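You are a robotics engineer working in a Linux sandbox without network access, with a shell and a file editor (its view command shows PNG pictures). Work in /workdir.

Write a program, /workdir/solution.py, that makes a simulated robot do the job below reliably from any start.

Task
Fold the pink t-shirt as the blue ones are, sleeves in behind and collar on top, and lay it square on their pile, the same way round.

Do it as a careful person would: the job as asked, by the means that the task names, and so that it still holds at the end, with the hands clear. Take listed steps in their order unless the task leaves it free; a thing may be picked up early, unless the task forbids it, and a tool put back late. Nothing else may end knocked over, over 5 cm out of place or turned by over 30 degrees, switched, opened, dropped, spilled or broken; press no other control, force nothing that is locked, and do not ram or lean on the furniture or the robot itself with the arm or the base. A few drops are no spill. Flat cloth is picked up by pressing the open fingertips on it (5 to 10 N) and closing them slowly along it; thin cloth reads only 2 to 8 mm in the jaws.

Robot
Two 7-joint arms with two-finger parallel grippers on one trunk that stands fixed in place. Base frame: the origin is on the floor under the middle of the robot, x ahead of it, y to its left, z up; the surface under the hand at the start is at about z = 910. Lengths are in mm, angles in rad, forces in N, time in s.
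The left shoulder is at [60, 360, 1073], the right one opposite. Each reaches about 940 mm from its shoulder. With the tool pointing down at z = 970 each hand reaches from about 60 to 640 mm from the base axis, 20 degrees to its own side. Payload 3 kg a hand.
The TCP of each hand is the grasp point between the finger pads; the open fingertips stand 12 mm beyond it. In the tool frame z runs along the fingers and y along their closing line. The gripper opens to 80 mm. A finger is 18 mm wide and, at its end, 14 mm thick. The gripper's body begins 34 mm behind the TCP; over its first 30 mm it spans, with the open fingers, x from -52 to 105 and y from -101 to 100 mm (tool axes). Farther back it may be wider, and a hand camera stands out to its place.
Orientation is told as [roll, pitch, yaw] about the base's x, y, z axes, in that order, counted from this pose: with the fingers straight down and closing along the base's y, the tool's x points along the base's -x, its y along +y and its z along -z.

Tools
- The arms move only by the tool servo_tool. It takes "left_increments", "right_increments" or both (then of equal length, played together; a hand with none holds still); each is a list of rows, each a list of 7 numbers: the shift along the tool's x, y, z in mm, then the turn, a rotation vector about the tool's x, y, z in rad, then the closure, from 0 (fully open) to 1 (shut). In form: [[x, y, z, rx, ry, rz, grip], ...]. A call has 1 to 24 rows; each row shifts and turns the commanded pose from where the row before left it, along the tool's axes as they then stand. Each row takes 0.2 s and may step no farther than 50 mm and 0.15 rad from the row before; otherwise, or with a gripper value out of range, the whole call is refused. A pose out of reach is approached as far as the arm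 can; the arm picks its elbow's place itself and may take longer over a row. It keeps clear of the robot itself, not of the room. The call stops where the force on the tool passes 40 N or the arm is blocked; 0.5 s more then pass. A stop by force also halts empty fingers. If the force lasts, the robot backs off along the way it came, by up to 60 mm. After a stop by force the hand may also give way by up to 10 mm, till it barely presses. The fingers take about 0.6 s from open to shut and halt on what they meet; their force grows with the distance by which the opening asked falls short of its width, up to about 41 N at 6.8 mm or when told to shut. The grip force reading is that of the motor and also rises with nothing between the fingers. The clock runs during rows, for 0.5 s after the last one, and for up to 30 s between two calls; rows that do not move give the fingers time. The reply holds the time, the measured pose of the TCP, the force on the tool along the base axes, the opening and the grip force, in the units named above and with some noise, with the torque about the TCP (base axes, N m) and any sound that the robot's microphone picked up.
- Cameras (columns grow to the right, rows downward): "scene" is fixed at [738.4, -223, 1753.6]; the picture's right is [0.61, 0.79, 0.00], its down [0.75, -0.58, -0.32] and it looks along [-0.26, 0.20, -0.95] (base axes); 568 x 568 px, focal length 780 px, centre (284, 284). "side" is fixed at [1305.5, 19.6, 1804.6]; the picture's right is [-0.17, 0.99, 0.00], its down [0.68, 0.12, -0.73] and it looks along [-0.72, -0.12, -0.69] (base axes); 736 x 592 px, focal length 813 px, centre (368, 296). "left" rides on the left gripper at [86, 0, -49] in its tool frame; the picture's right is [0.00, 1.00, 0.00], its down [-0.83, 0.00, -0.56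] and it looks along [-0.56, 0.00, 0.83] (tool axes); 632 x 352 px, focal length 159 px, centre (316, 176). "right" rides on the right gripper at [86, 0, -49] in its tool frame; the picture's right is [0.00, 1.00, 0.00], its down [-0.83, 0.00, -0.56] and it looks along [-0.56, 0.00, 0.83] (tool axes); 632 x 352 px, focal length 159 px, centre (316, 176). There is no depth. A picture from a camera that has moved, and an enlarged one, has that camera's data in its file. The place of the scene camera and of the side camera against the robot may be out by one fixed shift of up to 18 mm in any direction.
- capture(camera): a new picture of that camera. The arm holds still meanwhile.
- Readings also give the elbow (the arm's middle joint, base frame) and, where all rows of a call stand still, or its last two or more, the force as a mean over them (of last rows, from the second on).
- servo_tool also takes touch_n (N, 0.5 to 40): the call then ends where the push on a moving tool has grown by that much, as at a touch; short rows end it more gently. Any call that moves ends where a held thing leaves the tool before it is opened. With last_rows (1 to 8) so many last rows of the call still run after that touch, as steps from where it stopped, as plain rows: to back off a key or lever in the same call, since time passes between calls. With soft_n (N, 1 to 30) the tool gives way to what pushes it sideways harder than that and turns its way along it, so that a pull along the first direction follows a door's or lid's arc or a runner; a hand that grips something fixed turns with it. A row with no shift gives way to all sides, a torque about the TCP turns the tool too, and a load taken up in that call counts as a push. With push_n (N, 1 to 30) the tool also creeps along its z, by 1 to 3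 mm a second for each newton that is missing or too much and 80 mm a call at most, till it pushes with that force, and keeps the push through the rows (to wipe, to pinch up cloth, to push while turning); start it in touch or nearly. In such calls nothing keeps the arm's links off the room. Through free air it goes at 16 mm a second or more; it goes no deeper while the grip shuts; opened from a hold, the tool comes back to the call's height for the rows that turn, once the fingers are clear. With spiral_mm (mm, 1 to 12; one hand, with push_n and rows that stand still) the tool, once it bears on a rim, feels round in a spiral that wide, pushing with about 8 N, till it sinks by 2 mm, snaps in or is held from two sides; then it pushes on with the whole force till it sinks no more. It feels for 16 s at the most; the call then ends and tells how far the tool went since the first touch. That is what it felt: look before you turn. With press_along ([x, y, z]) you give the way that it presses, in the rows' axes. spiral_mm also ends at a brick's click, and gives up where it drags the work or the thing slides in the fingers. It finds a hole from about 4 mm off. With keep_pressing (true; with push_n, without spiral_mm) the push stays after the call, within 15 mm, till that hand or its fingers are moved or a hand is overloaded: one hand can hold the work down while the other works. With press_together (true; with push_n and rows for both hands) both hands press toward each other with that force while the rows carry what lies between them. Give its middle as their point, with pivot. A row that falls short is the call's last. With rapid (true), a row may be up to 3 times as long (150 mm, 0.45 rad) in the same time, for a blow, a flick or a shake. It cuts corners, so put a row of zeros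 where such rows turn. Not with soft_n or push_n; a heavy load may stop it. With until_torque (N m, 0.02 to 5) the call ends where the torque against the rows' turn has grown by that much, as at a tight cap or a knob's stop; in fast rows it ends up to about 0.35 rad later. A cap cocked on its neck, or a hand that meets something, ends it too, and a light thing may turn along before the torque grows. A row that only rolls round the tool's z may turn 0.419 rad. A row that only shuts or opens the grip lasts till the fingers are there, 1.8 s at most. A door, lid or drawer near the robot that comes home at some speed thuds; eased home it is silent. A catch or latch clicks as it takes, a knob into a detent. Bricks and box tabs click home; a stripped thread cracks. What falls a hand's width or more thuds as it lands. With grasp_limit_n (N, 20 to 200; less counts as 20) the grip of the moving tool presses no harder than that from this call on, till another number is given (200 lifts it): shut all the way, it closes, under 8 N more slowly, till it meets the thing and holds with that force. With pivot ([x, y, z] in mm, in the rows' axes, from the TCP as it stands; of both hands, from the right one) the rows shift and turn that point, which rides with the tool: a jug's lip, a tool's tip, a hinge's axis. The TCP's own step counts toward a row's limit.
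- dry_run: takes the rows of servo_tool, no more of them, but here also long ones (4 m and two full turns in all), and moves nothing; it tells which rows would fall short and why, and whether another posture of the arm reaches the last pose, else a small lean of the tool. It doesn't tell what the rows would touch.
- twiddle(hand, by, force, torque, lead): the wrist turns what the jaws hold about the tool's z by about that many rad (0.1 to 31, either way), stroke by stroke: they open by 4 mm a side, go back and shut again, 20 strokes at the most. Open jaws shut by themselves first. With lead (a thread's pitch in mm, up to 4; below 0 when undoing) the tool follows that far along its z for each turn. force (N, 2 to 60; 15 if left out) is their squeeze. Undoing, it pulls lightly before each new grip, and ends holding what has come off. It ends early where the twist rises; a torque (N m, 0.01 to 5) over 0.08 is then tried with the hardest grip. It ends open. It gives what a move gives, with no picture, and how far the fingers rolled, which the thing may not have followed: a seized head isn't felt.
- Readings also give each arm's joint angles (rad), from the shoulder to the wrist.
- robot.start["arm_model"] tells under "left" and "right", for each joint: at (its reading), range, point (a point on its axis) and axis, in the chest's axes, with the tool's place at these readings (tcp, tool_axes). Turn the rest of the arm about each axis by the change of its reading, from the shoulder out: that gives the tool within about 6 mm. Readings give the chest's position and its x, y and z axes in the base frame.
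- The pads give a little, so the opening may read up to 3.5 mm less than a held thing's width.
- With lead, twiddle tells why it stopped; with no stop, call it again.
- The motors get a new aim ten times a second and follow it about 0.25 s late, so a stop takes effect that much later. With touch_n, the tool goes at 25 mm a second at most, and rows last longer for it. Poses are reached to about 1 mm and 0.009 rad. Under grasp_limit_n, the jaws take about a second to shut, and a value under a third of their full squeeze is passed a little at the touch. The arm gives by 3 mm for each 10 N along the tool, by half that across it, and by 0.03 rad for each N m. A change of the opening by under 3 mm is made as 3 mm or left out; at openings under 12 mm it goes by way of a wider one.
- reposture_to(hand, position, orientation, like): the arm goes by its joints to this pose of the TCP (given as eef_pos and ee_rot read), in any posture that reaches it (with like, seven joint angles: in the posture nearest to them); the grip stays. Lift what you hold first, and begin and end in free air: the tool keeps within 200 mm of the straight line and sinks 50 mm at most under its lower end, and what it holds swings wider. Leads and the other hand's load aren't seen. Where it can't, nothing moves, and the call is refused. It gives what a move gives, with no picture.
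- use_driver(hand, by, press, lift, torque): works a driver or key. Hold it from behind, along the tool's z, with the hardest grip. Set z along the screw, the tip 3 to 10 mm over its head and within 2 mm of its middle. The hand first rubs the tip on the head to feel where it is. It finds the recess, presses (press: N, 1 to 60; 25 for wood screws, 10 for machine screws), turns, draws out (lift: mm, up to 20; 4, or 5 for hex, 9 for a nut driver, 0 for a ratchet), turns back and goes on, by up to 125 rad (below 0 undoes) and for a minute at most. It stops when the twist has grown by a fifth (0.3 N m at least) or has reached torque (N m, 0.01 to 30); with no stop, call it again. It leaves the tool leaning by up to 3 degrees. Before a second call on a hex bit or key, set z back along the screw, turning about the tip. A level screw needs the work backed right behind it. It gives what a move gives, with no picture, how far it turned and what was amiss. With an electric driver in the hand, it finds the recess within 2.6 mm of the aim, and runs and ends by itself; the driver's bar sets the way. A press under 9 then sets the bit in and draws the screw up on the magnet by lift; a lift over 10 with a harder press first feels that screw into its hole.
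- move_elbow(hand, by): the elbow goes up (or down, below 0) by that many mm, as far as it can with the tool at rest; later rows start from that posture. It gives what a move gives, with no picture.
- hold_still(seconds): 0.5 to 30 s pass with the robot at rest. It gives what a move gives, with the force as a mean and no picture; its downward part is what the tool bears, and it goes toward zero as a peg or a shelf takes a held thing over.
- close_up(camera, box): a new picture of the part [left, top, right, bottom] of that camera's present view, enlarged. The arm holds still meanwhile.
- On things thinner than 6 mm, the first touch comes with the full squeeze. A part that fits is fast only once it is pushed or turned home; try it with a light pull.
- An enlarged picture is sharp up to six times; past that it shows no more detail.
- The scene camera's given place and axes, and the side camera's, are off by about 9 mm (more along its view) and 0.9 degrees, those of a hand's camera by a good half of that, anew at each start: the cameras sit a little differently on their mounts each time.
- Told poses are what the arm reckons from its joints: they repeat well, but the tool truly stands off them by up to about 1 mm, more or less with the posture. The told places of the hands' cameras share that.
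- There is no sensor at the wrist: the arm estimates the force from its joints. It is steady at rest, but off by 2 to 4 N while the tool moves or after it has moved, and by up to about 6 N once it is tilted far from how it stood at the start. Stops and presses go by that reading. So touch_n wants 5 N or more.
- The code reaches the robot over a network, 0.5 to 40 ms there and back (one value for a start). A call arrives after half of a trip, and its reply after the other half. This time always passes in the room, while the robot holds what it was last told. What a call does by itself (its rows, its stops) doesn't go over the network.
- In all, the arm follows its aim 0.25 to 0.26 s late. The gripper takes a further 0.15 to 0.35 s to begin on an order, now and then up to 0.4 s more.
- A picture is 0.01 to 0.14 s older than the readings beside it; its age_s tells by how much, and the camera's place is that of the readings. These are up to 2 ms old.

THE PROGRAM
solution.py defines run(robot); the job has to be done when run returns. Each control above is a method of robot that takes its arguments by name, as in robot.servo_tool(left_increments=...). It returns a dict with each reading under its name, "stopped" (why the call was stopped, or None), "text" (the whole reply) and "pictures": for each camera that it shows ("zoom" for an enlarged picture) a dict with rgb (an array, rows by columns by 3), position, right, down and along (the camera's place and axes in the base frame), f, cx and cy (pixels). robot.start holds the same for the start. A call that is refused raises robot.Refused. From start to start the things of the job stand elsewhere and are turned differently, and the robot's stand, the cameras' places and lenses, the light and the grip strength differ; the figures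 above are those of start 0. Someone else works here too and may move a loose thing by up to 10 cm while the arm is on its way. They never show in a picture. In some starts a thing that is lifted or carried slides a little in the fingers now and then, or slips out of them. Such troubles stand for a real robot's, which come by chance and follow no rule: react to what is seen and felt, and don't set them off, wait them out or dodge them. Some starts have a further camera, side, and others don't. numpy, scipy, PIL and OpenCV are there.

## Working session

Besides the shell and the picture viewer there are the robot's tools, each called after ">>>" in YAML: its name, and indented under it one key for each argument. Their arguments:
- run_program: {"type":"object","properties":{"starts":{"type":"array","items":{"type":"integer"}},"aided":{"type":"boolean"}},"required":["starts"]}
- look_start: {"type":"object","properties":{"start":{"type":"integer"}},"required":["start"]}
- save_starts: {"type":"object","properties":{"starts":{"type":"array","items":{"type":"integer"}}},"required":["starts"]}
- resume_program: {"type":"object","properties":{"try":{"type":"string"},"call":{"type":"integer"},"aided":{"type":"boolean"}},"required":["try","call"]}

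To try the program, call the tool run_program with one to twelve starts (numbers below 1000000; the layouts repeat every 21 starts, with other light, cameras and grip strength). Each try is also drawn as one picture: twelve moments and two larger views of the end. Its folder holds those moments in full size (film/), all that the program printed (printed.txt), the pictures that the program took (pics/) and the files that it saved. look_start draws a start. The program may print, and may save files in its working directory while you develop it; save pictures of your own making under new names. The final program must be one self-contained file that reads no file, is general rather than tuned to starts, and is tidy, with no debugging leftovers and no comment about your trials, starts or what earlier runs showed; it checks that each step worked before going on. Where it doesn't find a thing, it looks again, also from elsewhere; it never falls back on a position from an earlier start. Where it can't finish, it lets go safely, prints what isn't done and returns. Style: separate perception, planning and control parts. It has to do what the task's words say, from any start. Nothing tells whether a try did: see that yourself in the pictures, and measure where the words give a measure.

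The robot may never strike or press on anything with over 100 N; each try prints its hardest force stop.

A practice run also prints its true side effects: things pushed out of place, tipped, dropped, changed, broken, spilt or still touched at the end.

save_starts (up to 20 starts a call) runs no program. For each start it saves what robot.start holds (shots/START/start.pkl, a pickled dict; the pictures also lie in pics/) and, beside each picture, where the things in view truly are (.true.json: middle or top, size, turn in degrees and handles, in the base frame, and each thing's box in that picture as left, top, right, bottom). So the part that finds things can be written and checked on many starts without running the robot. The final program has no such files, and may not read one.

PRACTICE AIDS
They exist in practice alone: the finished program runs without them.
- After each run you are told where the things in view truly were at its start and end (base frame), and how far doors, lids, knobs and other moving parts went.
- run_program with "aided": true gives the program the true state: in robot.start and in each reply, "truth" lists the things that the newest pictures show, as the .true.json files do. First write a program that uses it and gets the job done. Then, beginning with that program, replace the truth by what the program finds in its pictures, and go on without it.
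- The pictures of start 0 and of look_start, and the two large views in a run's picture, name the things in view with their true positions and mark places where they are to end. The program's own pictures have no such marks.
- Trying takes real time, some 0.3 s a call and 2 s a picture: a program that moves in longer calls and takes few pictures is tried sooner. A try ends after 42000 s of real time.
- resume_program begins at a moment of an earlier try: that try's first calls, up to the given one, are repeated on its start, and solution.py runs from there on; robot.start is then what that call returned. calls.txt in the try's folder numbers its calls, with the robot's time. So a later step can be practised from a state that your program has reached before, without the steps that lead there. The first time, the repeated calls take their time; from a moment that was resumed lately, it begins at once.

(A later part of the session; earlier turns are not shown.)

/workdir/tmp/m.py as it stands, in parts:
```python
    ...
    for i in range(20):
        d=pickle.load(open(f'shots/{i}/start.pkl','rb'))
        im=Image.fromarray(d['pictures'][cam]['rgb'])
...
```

View /workdir/tmp/all_scene.png

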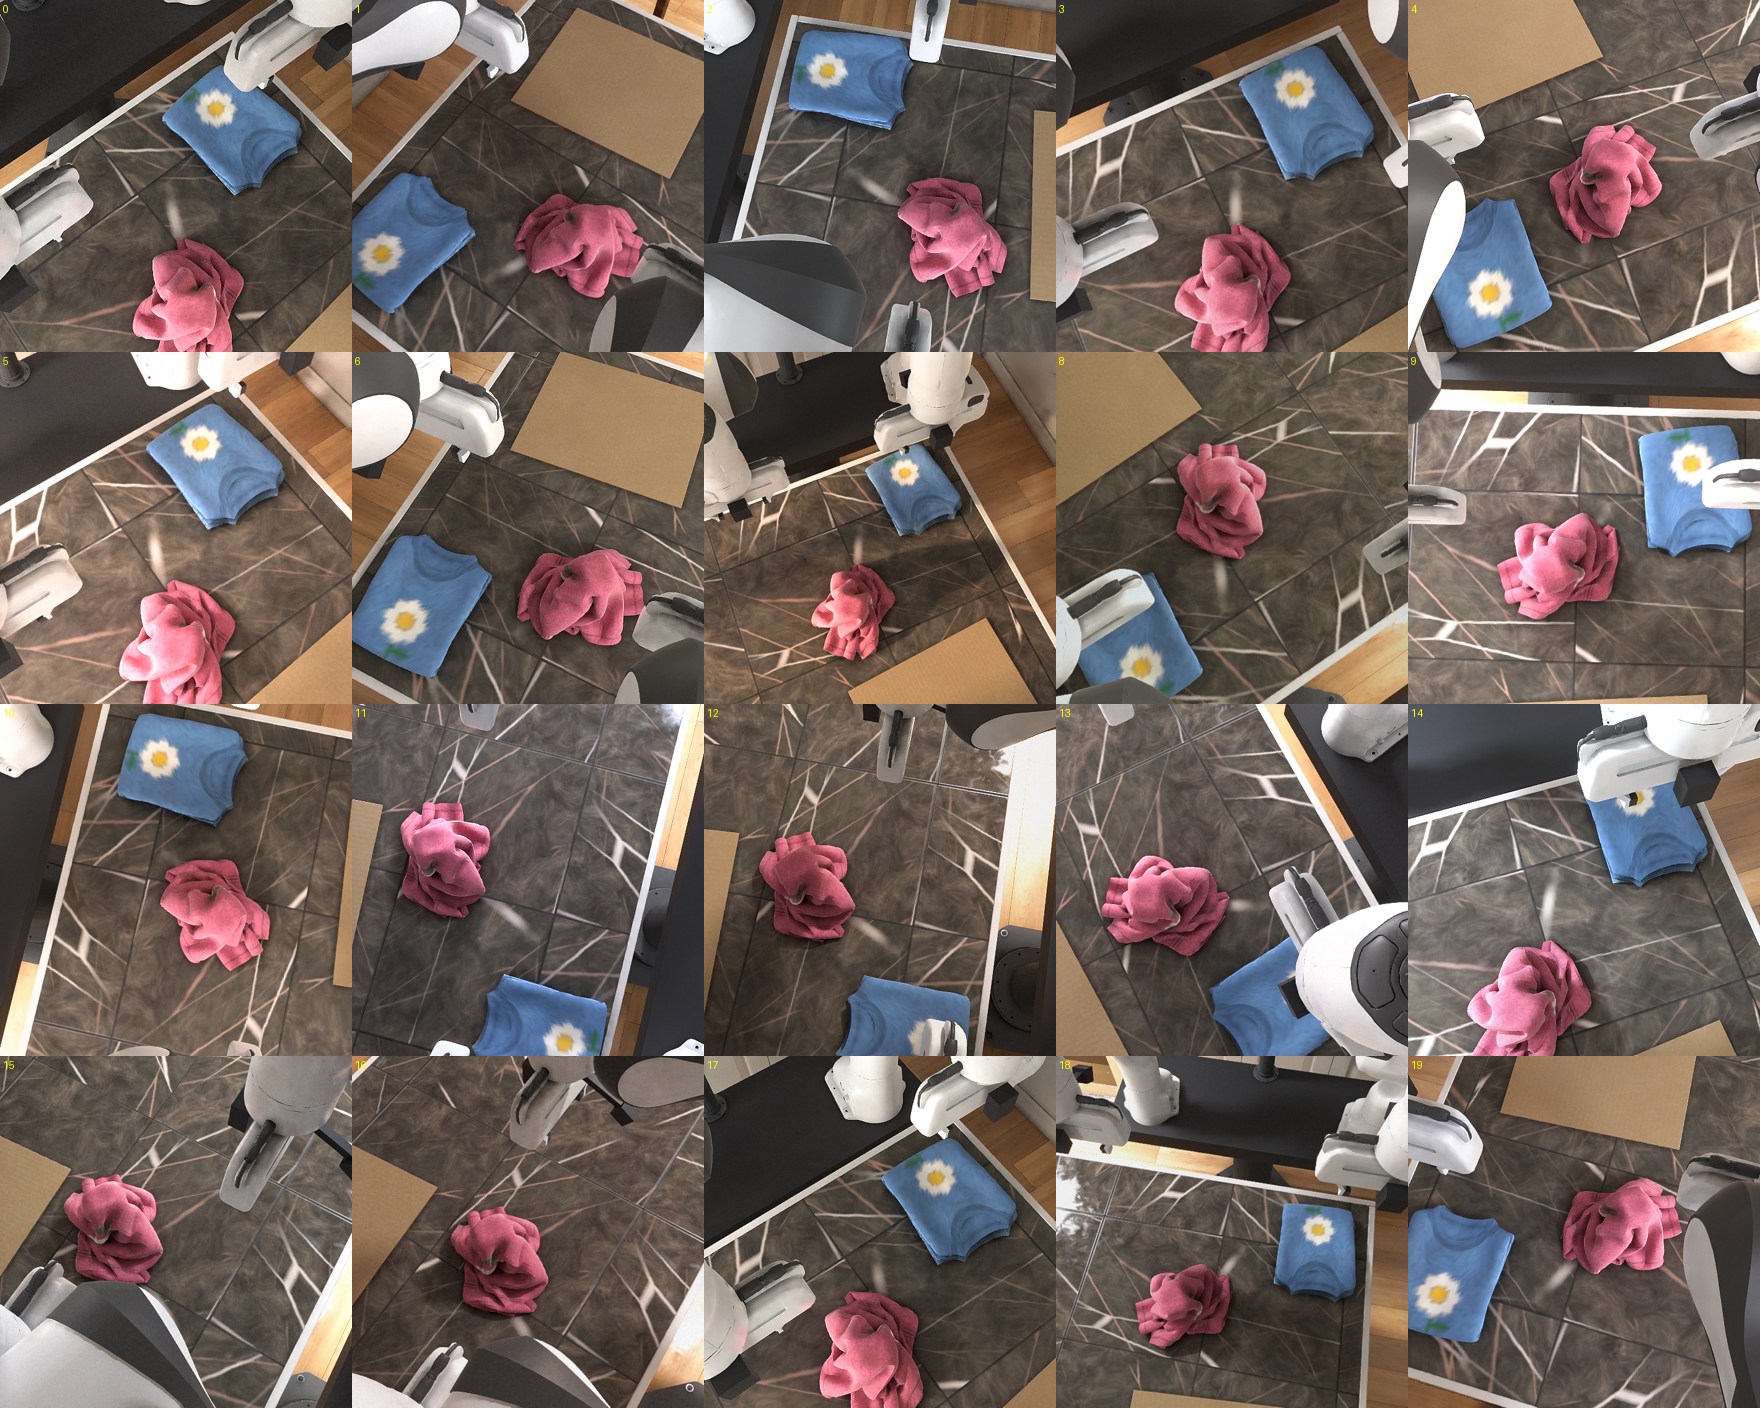

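View /workdir/tmp/all_side.png

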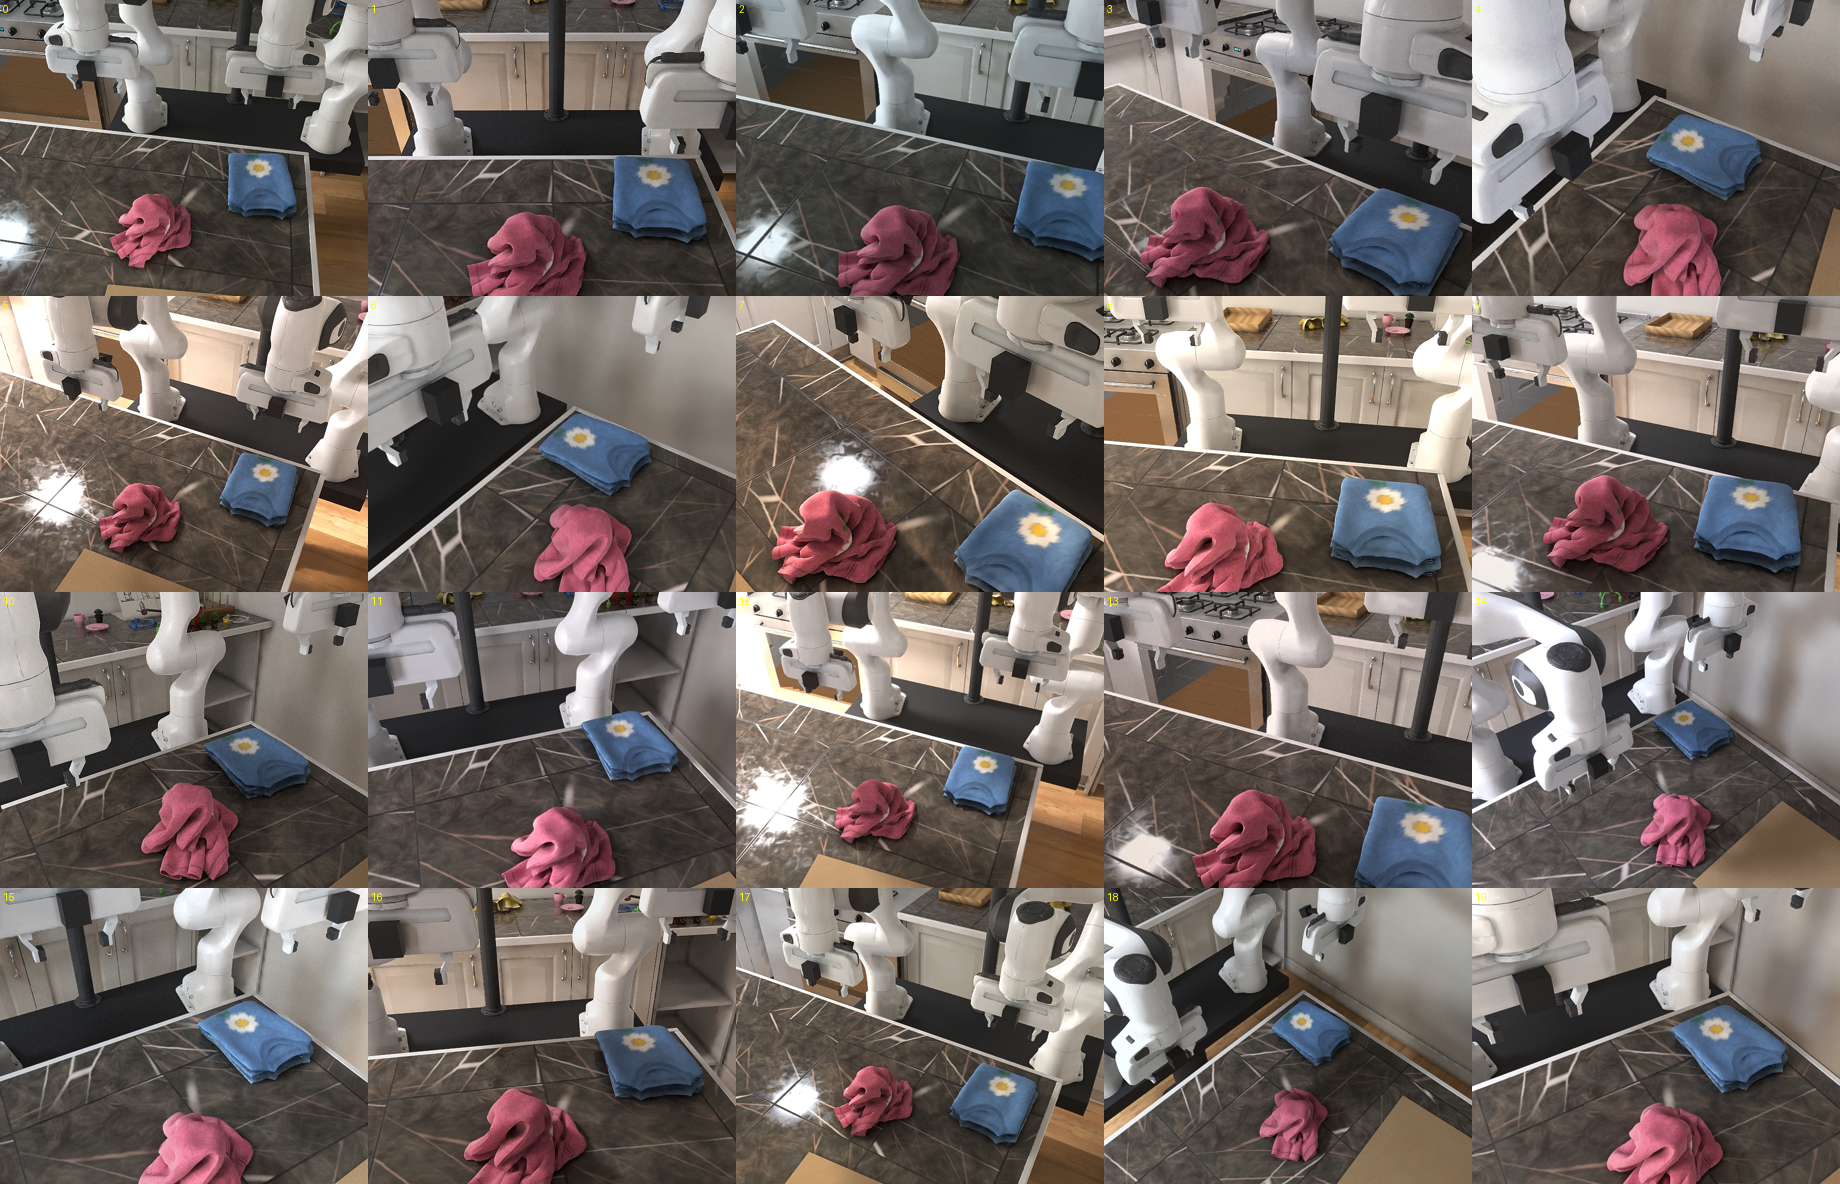

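View /workdir/tmp/all_right.png

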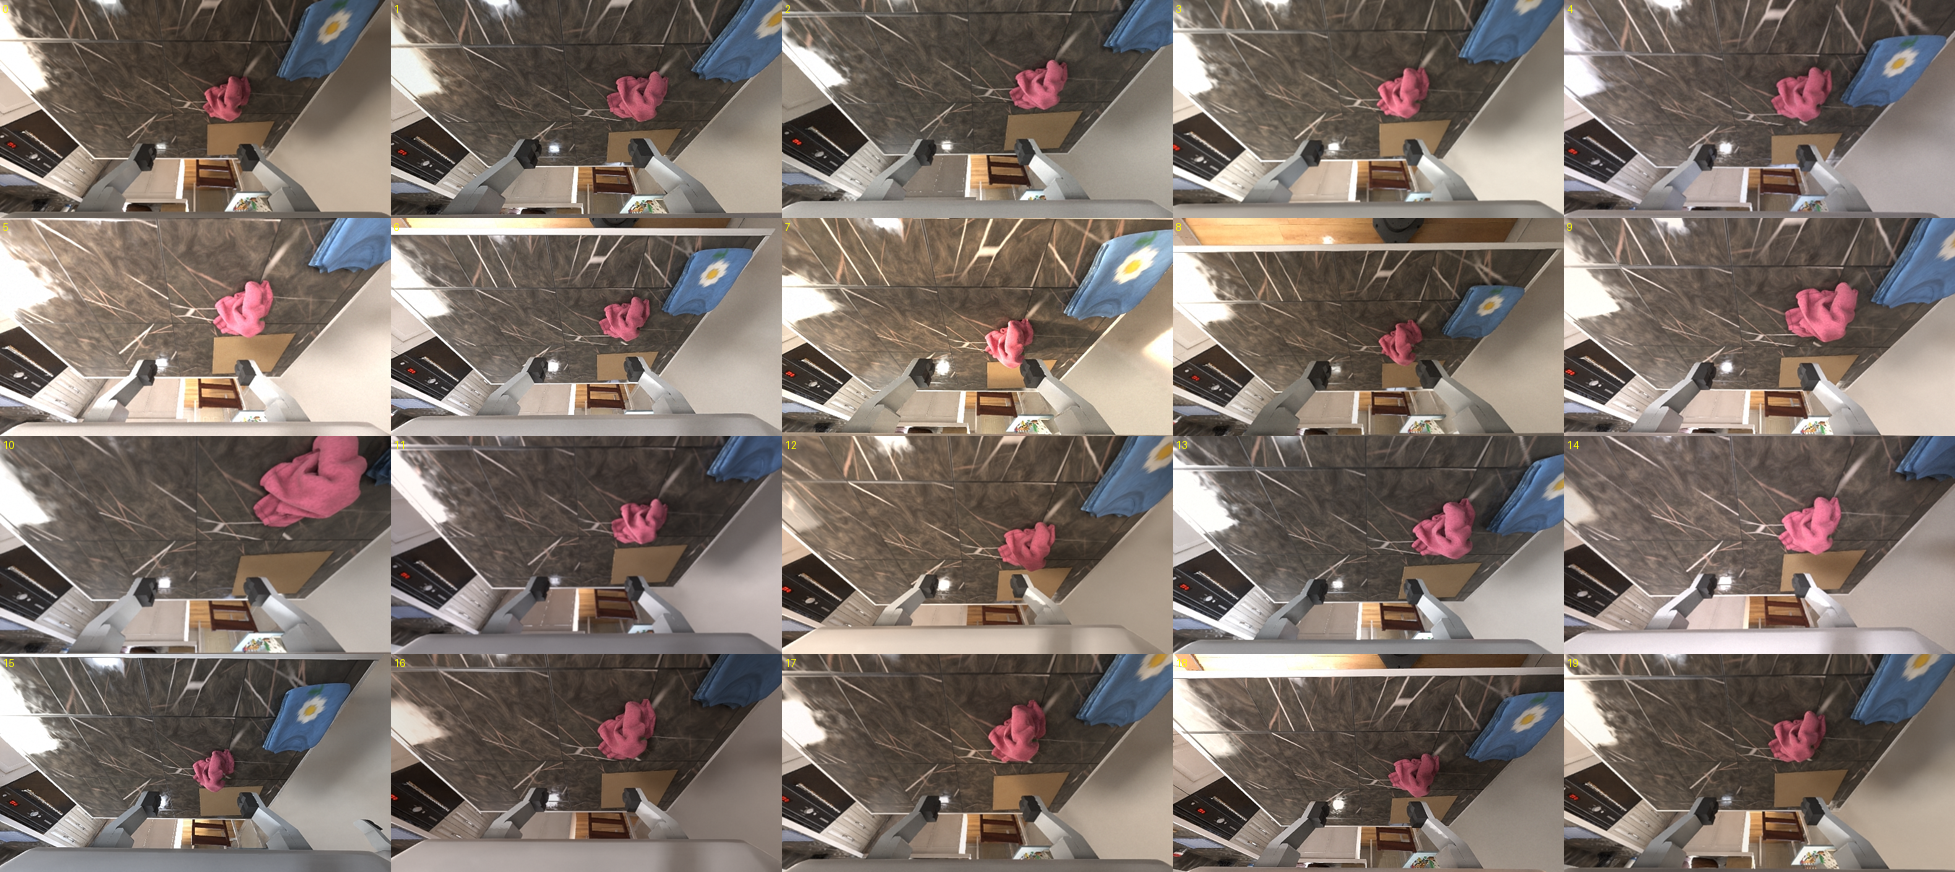

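```bash
cd /workdir; mkdir -p dev; cat > dev/lib0.py <<'E'
import numpy as np, cv2, pickle, time
from scipy.spatial.transform import Rotation as Rot, Slerp
R0 = np.diag([-1.0, 1.0, -1.0])
HANDS = ("left", "right")
def rpy(r=0, p=0, y=0):
    return Rot.from_euler("xyz", [r, p, y]).as_matrix() @ R0
class Bot:
    def __init__(s, robot):
        s.r = robot; s.last = robot.start; s.n = 0
        s.grip = {h: (0.0 if s.last[h+"_width"] > 70 else 1.0 if s.last[h+"_width"]<15 else 1-s.last[h+"_width"]/80) for h in HANDS}
    def pos(s, h): return np.array(s.last[h+"_eef_pos"], float)
    def rot(s, h): return rpy(*s.last[h+"_ee_rot"])
    def note(s, rep, tag=""):
        s.last = rep
        print(f"[{tag}] t={rep['t']:.1f} stop={rep['stopped']}", *[f"| {h[0]} {np.round(rep[h+'_eef_pos']).tolist()} F={np.round(rep[h+'_wrist_force'],1).tolist()} w={rep[h+'_width']}" for h in HANDS], list(rep.get('pictures',{})), flush=True)
        if rep.get('truth'):
            for t in rep['truth']:
                if 'pink' in t['name']: print('    truth', {k:v for k,v in t.items() if k not in('name','box')})
        return rep
    def play(s, tracks, tag="", **kw):
        """tracks: hand -> list of (p, R, grip), one per row"""
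        n = len(next(iter(tracks.values())))
        for a in range(0, n, 24):
            args = {}
            for h, tr in tracks.items():
                p, R = s.pos(h), s.rot(h); rows = []
                for q, Q, g in tr[a:a+24]:
                    rows.append([*map(float, R.T @ (q - p)), *map(float, Rot.from_matrix(R.T @ Q).as_rotvec()), float(g)])
                    p, R = q, Q; s.grip[h] = g
                args[h+"_increments"] = rows
            rep = s.note(s.r.servo_tool(**args, **kw), tag)
            if rep["stopped"]: break
        return rep
    def move(s, step=40, turn=0.13, tag="", opts={}, **goals):
        """goals: hand=(p,R,grip) or list of them (same count for both)"""
        goals = {h: (g if isinstance(g, list) else [g]) for h, g in goals.items()}
        cur = {h: (s.pos(h), s.rot(h), s.grip[h]) for h in goals}
        tracks = {h: [] for h in goals}
        for k in range(len(next(iter(goals.values())))):
            nxt = {}
            for h in goals:
                g = tuple(goals[h][k]) + (None,)*3
                nxt[h] = (cur[h][0] if g[0] is None else np.array(g[0], float), cur[h][1] if g[1] is None else g[1], cur[h][2] if g[2] is None else g[2])
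            n = max(1, *[int(np.ceil(max(np.linalg.norm(nxt[h][0]-cur[h][0])/step, Rot.from_matrix(cur[h][1].T@nxt[h][1]).magnitude()/turn))) for h in goals])
            for h in goals:
                rv = Rot.from_matrix(cur[h][1].T@nxt[h][1]).as_rotvec()
                for i in range(1, n+1):
                    u = i/n
                    tracks[h].append((cur[h][0]+(nxt[h][0]-cur[h][0])*u, cur[h][1]@Rot.from_rotvec(rv*u).as_matrix(), cur[h][2]+(nxt[h][2]-cur[h][2])*u))
            cur = nxt
        return s.play(tracks, tag, **opts)
    def shot(s, cam, box=None):
        rep = s.r.capture(camera=cam) if box is None else s.r.close_up(camera=cam, box=list(box))
        pic = rep["pictures"][cam if box is None else "zoom"]
        if rep.get('truth'):
            for t in rep['truth']:
                if 'pink' in t['name']: print('    truth', {k:v for k,v in t.items() if k not in('name','box')})
        return pic
E
cat > dev/e1.py <<'E'
def run(robot):
    b = Bot(robot)
    t0=time.time()
    pk=[t for t in robot.start['truth'] if 'pink' in t['name']][0]
    c=np.array(pk['centre'])
    rep=b.move(left=([450,300,1300],rpy()), right=([c[0]-60,c[1],1250],rpy(0,0.3,0)),tag='look')
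    print(rep['text']); print(rep.keys()); print('wall',time.time()-t0)
    p=b.shot('right'); print('wall',time.time()-t0)
    p=b.shot('right',(216,40,416,200)); print(p['rgb'].shape,p['f'],p['cx'],p['cy'],p['along']); print('wall',time.time()-t0)
    p=b.shot('right',(150,0,482,220)); print(p['rgb'].shape,p['f'],p['cx'],p['cy'],p['along']); print('wall',time.time()-t0)
    b.move(right=([c[0],c[1],1060],rpy()),tag='over')
    b.move(right=([c[0],c[1],985],rpy()),tag='down',step=20)
    b.move(right=[(None,None,1)],tag='close'); print('wall',time.time()-t0)
    b.move(right=([c[0]-100,c[1],1500],rpy()),tag='up'); print('wall',time.time()-t0)
    b.shot('side')
    b.move(left=([500,300,1250],rpy(-0.9,0,0)@Rot.from_euler('z',np.pi/2).as_matrix()),tag='look')
    b.shot('left'); print('wall',time.time()-t0)
E
cat dev/lib0.py dev/e1.py > solution.py
```

```text
(no output)
```

>>> run_program:
  starts: [0]
  aided: true

```text
start 0: the program ran to its end; ended at 17 s after 11 calls; force stops 0; side effects: child tee is still touched; picture: runs/003_start0/film.png
truly, at the start (base frame, mm): pink t-shirt middle [701.0, -168.0, 944.0], its own corners (two of the hem, then the upper outer ends) [[637.0, -171.0, 912.0], [693.0, -163.0, 911.0], [741.0, -261.0, 911.0], [653.0, -99.0, 911.0]], the middle of its top edge [791.0, -180.0, 911.0], 20% lying open; folded blue t-shirt middle [497.0, 97.0, 941.0], turned -83.0 degrees; folded blue t-shirt middle [509.0, 106.0, 920.0], turned -86.0 degrees
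truly, at the end (base frame, mm): pink t-shirt middle [611.0, -167.0, 1276.0], its own corners (two of the hem, then the upper outer ends) [[584.0, -196.0, 1179.0], [598.0, -152.0, 1255.0], [668.0, -167.0, 1174.0], [556.0, -132.0, 1129.0]], the middle of its top edge [637.0, -121.0, 1209.0], 13% lying open; folded blue t-shirt middle [497.0, 97.0, 941.0], turned -83.0 degrees; folded blue t-shirt middle [509.0, 106.0, 920.0], turned -86.0 degrees
ntre': [700.0, -170.0, 941.0], 'corners': [[601.0, -114.0, 912.0], [673.0, -266.0, 913.0], [808.0, -205.0, 912.0], [720.0, -69.0, 922.0]], 'top_z': 1019.0, 'own_corners': [[637.0, -171.0, 912.0], [693.0, -163.0, 911.0], [741.0, -261.0, 911.0], [653.0, -99.0, 911.0]], 'lies_open': 0.2, 'neck': [791.0, -180.0, 911.0]}
[close] t=10.8 stop=None | l [450.0, 300.0, 1300.0] F=[0.6, -0.3, 0.6] w=79.9 | r [702.0, -168.0, 985.0] F=[-0.3, -1.0, 0.9] w=6.6 []
    truth {'centre': [699.0, -166.0, 941.0], 'corners': [[601.0, -113.0, 912.0], [680.0, -265.0, 917.0], [811.0, -202.0, 912.0], [720.0, -69.0, 922.0]], 'top_z': 1019.0, 'own_corners': [[636.0, -171.0, 912.0], [692.0, -162.0, 911.0], [740.0, -261.0, 911.0], [653.0, -99.0, 911.0]], 'lies_open': 0.2, 'neck': [792.0, -180.0, 912.0]}
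wall 98.28999996185303
[up] t=13.9 stop=None | l [450.0, 300.0, 1300.0] F=[0.0, 0.3, 0.3] w=79.9 | r [624.0, -170.0, 1377.0] F=[-0.4, -1.3, -1.0] w=6.6 []
    truth {'centre': [611.0, -167.0, 1277.0], 'corners': [[539.0, -224.0, 1246.0], [619.0, -243.0, 1239.0], [689.0, -126.0, 1262.0], [581.0, -104.0, 1159.0]], 'top_z': 1409.0, 'own_corners': [[577.0, -193.0, 1179.0], [598.0, -151.0, 1255.0], [669.0, -166.0, 1175.0], [559.0, -132.0, 1129.0]], 'lies_open': 0.13, 'neck': [635.0, -121.0, 1209.0]}
wall 148.0630373954773
    truth {'centre': [611.0, -167.0, 1277.0], 'corners': [[539.0, -225.0, 1246.0], [628.0, -236.0, 1238.0], [688.0, -125.0, 1262.0], [574.0, -109.0, 1164.0]], 'top_z': 1409.0, 'own_corners': [[578.0, -193.0, 1179.0], [598.0, -151.0, 1255.0], [669.0, -166.0, 1175.0], [559.0, -132.0, 1129.0]], 'lies_open': 0.13, 'neck': [635.0, -121.0, 1209.0]}
[look] t=17.3 stop=None | l [500.0, 300.0, 1250.0] F=[-1.6, 0.4, -0.8] w=79.9 | r [624.0, -169.0, 1377.0] F=[1.1, -1.2, -0.4] w=6.6 []
    truth {'centre': [611.0, -167.0, 1276.0], 'corners': [[540.0, -226.0, 1246.0], [629.0, -237.0, 1239.0], [684.0, -120.0, 1258.0], [578.0, -104.0, 1159.0]], 'top_z': 1409.0, 'own_corners': [[584.0, -195.0, 1178.0], [598.0, -151.0, 1255.0], [669.0, -166.0, 1175.0], [557.0, -132.0, 1129.0]], 'lies_open': 0.13, 'neck': [637.0, -121.0, 1209.0]}
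    truth {'centre': [611.0, -167.0, 1276.0], 'corners': [[539.0, -226.0, 1247.0], [629.0, -237.0, 1239.0], [684.0, -120.0, 1258.0], [578.0, -104.0, 1159.0]], 'top_z': 1409.0, 'own_corners': [[584.0, -196.0, 1179.0], [598.0, -151.0, 1255.0], [668.0, -167.0, 1175.0], [556.0, -132.0, 1129.0]], 'lies_open': 0.13, 'neck': [637.0, -121.0, 1209.0]}
wall 205.2470064163208
```

```bash
cd /workdir; ls -R runs/003_start0; cut -c1-260 runs/003_start0/printed.txt | grep -v truth; cat runs/003_start0/calls.txt | cut -c1-200
```

```text
runs/003_start0:
calls.txt
film
film.png
pics
printed.txt
solution.py

runs/003_start0/film:
00_0s.png
01_0s.png
02_5s.png
03_5s.png
04_5s.png
05_11s.png
06_11s.png
07_17s.png
08_17s.png
09_17s.png
10_17s.png
11_17s.png

runs/003_start0/pics:
000_left.json
000_left.png
000_right.json
000_right.png
000_scene.json
000_scene.png
000_side.json
000_side.png
002_right.json
002_right.png
003_zoom.json
003_zoom.png
004_zoom.json
004_zoom.png
011_side.json
011_side.png
014_left.json
014_left.png
[look] t=2.0 stop=None | l [450.0, 300.0, 1300.0] F=[0.3, -1.1, 0.2] w=79.9 | r [641.0, -169.0, 1251.0] F=[0.2, -1.0, 1.0] w=79.9 []
t: 2.0
left_eef_pos: [449.8, 299.6, 1300.3]
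left_ee_rot: [-0.002, -0.002, 0.0]
left_wrist_force: [0.3, -1.1, 0.2]
left_torque: [0.12, 0.09, -0.07]
left_width: 79.9
left_grip_force: 0.1
left_joint angles: [0.278, -0.471, -0.091, 1.955, -0.038, 1.655, 0.194]
left_elbow: [-6.1, 387.0, 1392.0]
right_eef_pos: [640.7, -169.3, 1250.9]
right_ee_rot: [0.002, 0.295, 0.001]
right_wrist_force: [0.2, -1.0, 1.0]
right_torque: [0.0, 0.11, -0.11]
right_width: 79.9
right_grip_force: 0.0
right_joint angles: [0.211, 0.525, 0.129, 0.817, 0.035, 2.08, 0.344]
right_elbow: [282.0, -301.0, 1304.9]
left joints allow a turn about the tool's z of: [5.236, -2.094]
right joints allow a turn about the tool's z of: [1.745, -4.189]
chest position: [-0.3, -0.5, 1073.1]
chest axes: [[1.0, 0.0002, 0.0003], [-0.0002, 1.0, 0.0005], [-0.0003, -0.0005, 1.0]]
dict_keys(['stopped', 'text', 't', 'left_eef_pos', 'left_ee_rot', 'left_wrist_force', 'left_torque', 'left_width', 'left_grip_force', 'left_joint angles', 'left_elbow', 'right_eef_pos', 'right_ee_rot', 'right_wrist_force', 'right_torque', 'right_width', 'right
wall 2.391587734222412
wall 3.2234442234039307
(352, 632, 3) 349.7 316.0 299.2 [ 2.958e-01  9.000e-04 -9.553e-01]
wall 3.666257619857788
(352, 632, 3) 254.3 316.0 281.6 [ 0.2951  0.0011 -0.9555]
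wall 4.008555173873901
[over] t=3.9 stop=None | l [450.0, 300.0, 1300.0] F=[1.1, 0.0, 0.2] w=79.9 | r [700.0, -167.0, 1059.0] F=[-0.7, -0.8, 0.8] w=79.9 []
[down] t=5.2 stop=None | l [450.0, 300.0, 1300.0] F=[0.5, -0.4, 0.6] w=79.9 | r [702.0, -168.0, 986.0] F=[-0.6, -1.2, 1.5] w=79.9 []
[close] t=10.8 stop=None | l [450.0, 300.0, 1300.0] F=[0.6, -0.3, 0.6] w=79.9 | r [702.0, -168.0, 985.0] F=[-0.3, -1.0, 0.9] w=6.6 []
wall 98.28999996185303
[up] t=13.9 stop=None | l [450.0, 300.0, 1300.0] F=[0.0, 0.3, 0.3] w=79.9 | r [624.0, -170.0, 1377.0] F=[-0.4, -1.3, -1.0] w=6.6 []
wall 148.0630373954773
[look] t=17.3 stop=None | l [500.0, 300.0, 1250.0] F=[-1.6, 0.4, -0.8] w=79.9 | r [624.0, -169.0, 1377.0] F=[1.1, -1.2, -0.4] w=6.6 []
wall 205.2470064163208
1 2.0 s servo_tool
2 2.0 s capture
3 2.0 s close_up
4 2.0 s close_up
5 3.9 s servo_tool
6 5.2 s servo_tool
7 10.8 s servo_tool
8 13.9 s servo_tool
9 13.9 s capture
10 17.3 s servo_tool
11 17.3 s capture
```

View /workdir/runs/003_start0/film.png

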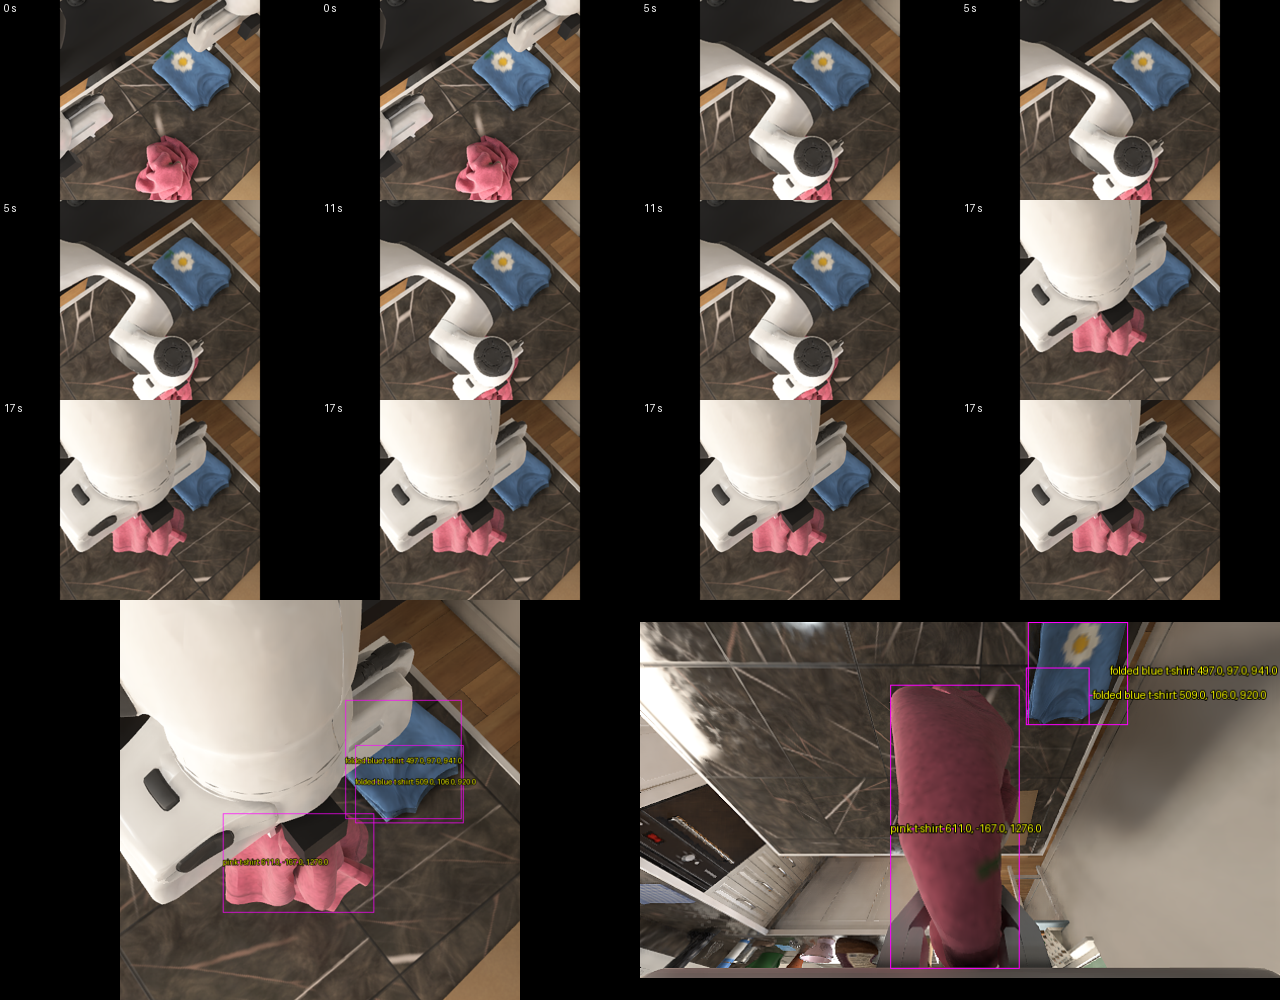

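```bash
cd /workdir; cat > dev/mont.py <<'E'
import sys, glob, os
from PIL import Image, ImageDraw
def mont(files, out, cols=3, w=620):
    ims=[]
    for f in files:
        im=Image.open(f).convert('RGB'); s=w/im.width
        im=im.resize((w,int(im.height*s)),Image.LANCZOS); ImageDraw.Draw(im).text((3,3),'/'.join(f.split('/')[-1:]),fill=(255,255,0)); ims.append(im)
    rows=[ims[i:i+cols] for i in range(0,len(ims),cols)]
    H=sum(max(i.height for i in r) for r in rows)
    M=Image.new('RGB',(w*min(cols,len(ims)),H)); y=0
    for r in rows:
        for k,im in enumerate(r): M.paste(im,(k*w,y))
        y+=max(i.height for i in r)
    M.save(out)
if __name__=='__main__':
    mont(sys.argv[4:], sys.argv[1], int(sys.argv[2]), int(sys.argv[3]))
E
python3 dev/mont.py tmp/a.png 2 632 runs/003_start0/pics/00[234]*.png runs/003_start0/pics/014*.png runs/003_start0/pics/011*.png
```

```text
(no output)
```

View /workdir/tmp/a.png

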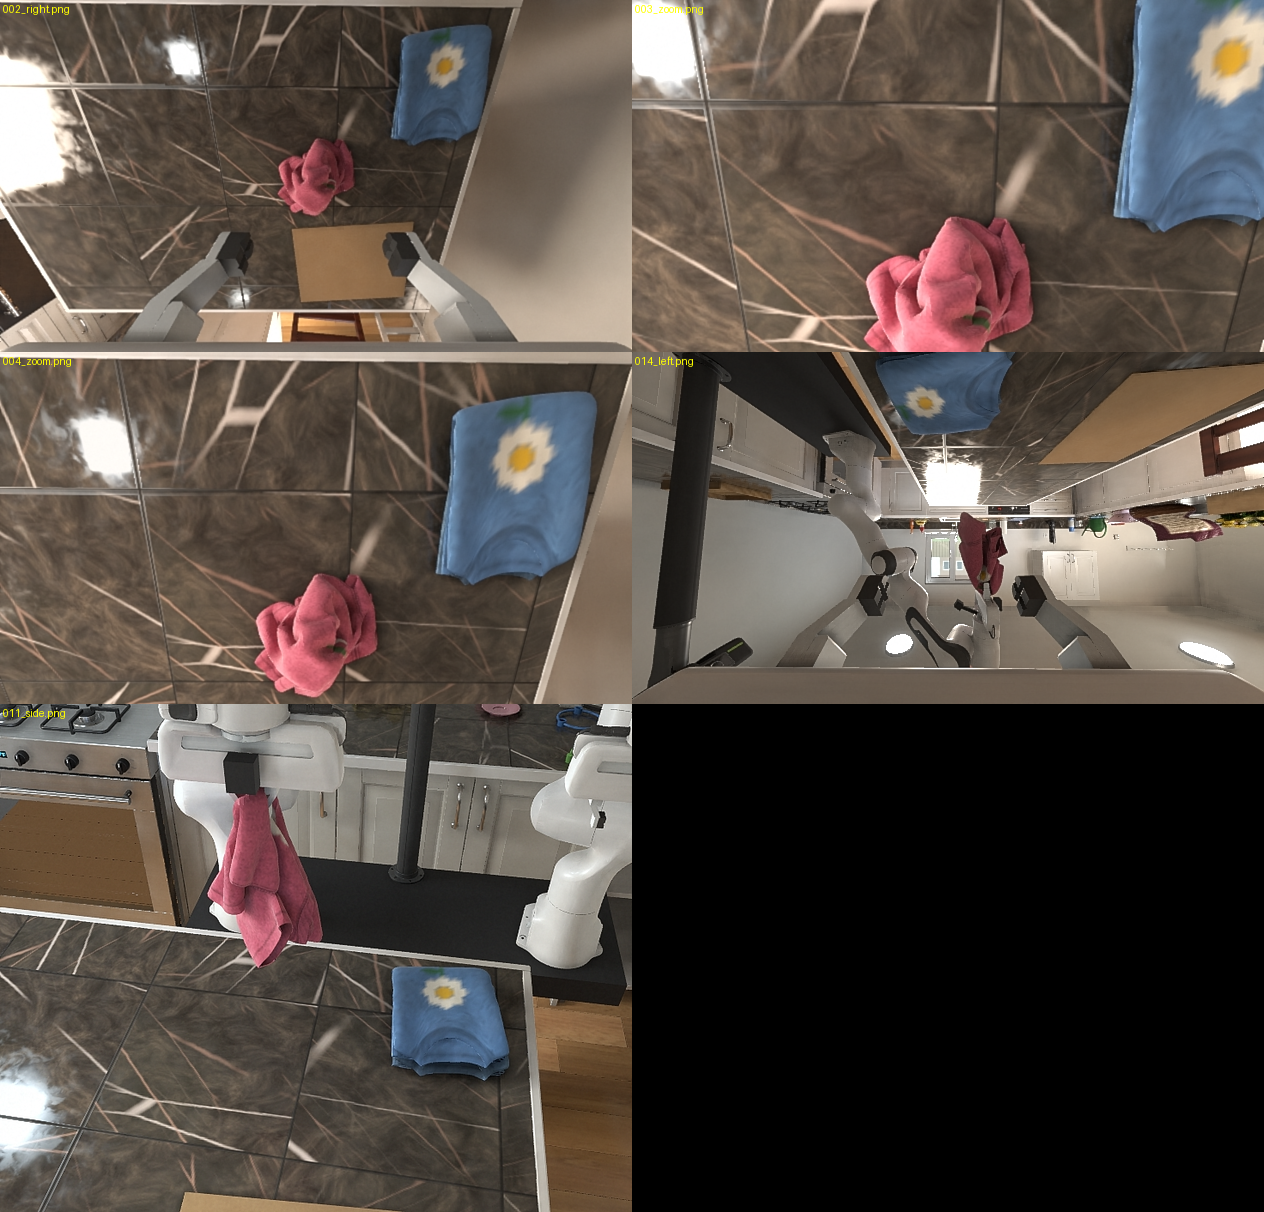

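```bash
cd /workdir; cat > dev/geo.py <<'E'
import numpy as np, cv2, json, pickle
from PIL import Image
def load(png):
    d=json.load(open(png[:-4]+'.json')); d={k:(np.array(v) if isinstance(v,list) else v) for k,v in d.items()}
    d['rgb']=np.array(Image.open(png).convert('RGB')); return d
def project(p,X):
    d=np.asarray(X,float)-p['position']; z=d@p['along']
    return np.stack([p['cx']+p['f']*(d@p['right'])/z, p['cy']+p['f']*(d@p['down'])/z],-1), z
def ortho(p,x0=200,x1=1300,y0=-800,y1=600,z=910,res=2.0):
    xs=np.arange(x1,x0,-res); ys=np.arange(y1,y0,-res)
    X,Y=np.meshgrid(xs,ys,indexing='ij'); uv,d=project(p,np.stack([X,Y,np.full_like(X,z)],-1))
    uv[d<1]=-10
    return cv2.remap(p['rgb'],(uv[...,0]-.5).astype('f4'),(uv[...,1]-.5).astype('f4'),cv2.INTER_LINEAR)
E
cat > tmp/o.py <<'E'
import sys; sys.path.insert(0,'dev')
from geo import *
ims=[]
for i in (0,1,4,8,10,11,13,16,18):
    d=pickle.load(open(f'shots/{i}/start.pkl','rb'))
    a=ortho(d['pictures']['right'],x0=150,res=2.5); b=ortho(d['pictures']['left'],x0=150,res=2.5); c=ortho(d['pictures']['scene'],x0=150,res=2.5); 
    m=a.sum(2)==0; a[m]=b[m]; m=a.sum(2)==0; a[m]=c[m]
    for x in range(200,1300,100): cv2.putText(a,str(x),(0,int((1300-x)/2.5)),0,.35,(255,255,0)); cv2.line(a,(30,int((1300-x)/2.5)),(560,int((1300-x)/2.5)),(0,120,0))
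    for y in range(-700,600,100): cv2.putText(a,str(y),(int((600-y)/2.5)-12,10),0,.35,(255,255,0)); cv2.line(a,(int((600-y)/2.5),15),(int((600-y)/2.5),460),(0,120,0))
    ims.append(a)
Image.fromarray(np.vstack([np.hstack(ims[k:k+3]) for k in (0,3,6)])).save('tmp/a.png')
ims=[]
for i in (2,4,9,8,6,10):
    d=pickle.load(open(f'shots/{i}/start.pkl','rb')); p=d['pictures']['scene']
    t=json.load(open(f'shots/{i}/pics/000_scene.true.json'))['things'][0]
    c=t['centre']
    a=ortho(p,c[0]-140,c[0]+140,c[1]-140,c[1]+140,z=915,res=0.5)
    for n,q in zip(['H1','H2','S1','S2','N'],t['own_corners']+[t['neck']]):
        u=(int((c[1]+140-q[1])*2),int((c[0]+140-q[0])*2)); cv2.circle(a,u,4,(0,255,0),-1); cv2.putText(a,n,u,0,.6,(255,255,0))
    ims.append(a)
Image.fromarray(np.vstack([np.hstack(ims[k:k+3]) for k in (0,3)])).save('tmp/b.png')
E
python3 tmp/o.py
```

```text
(no output)
```

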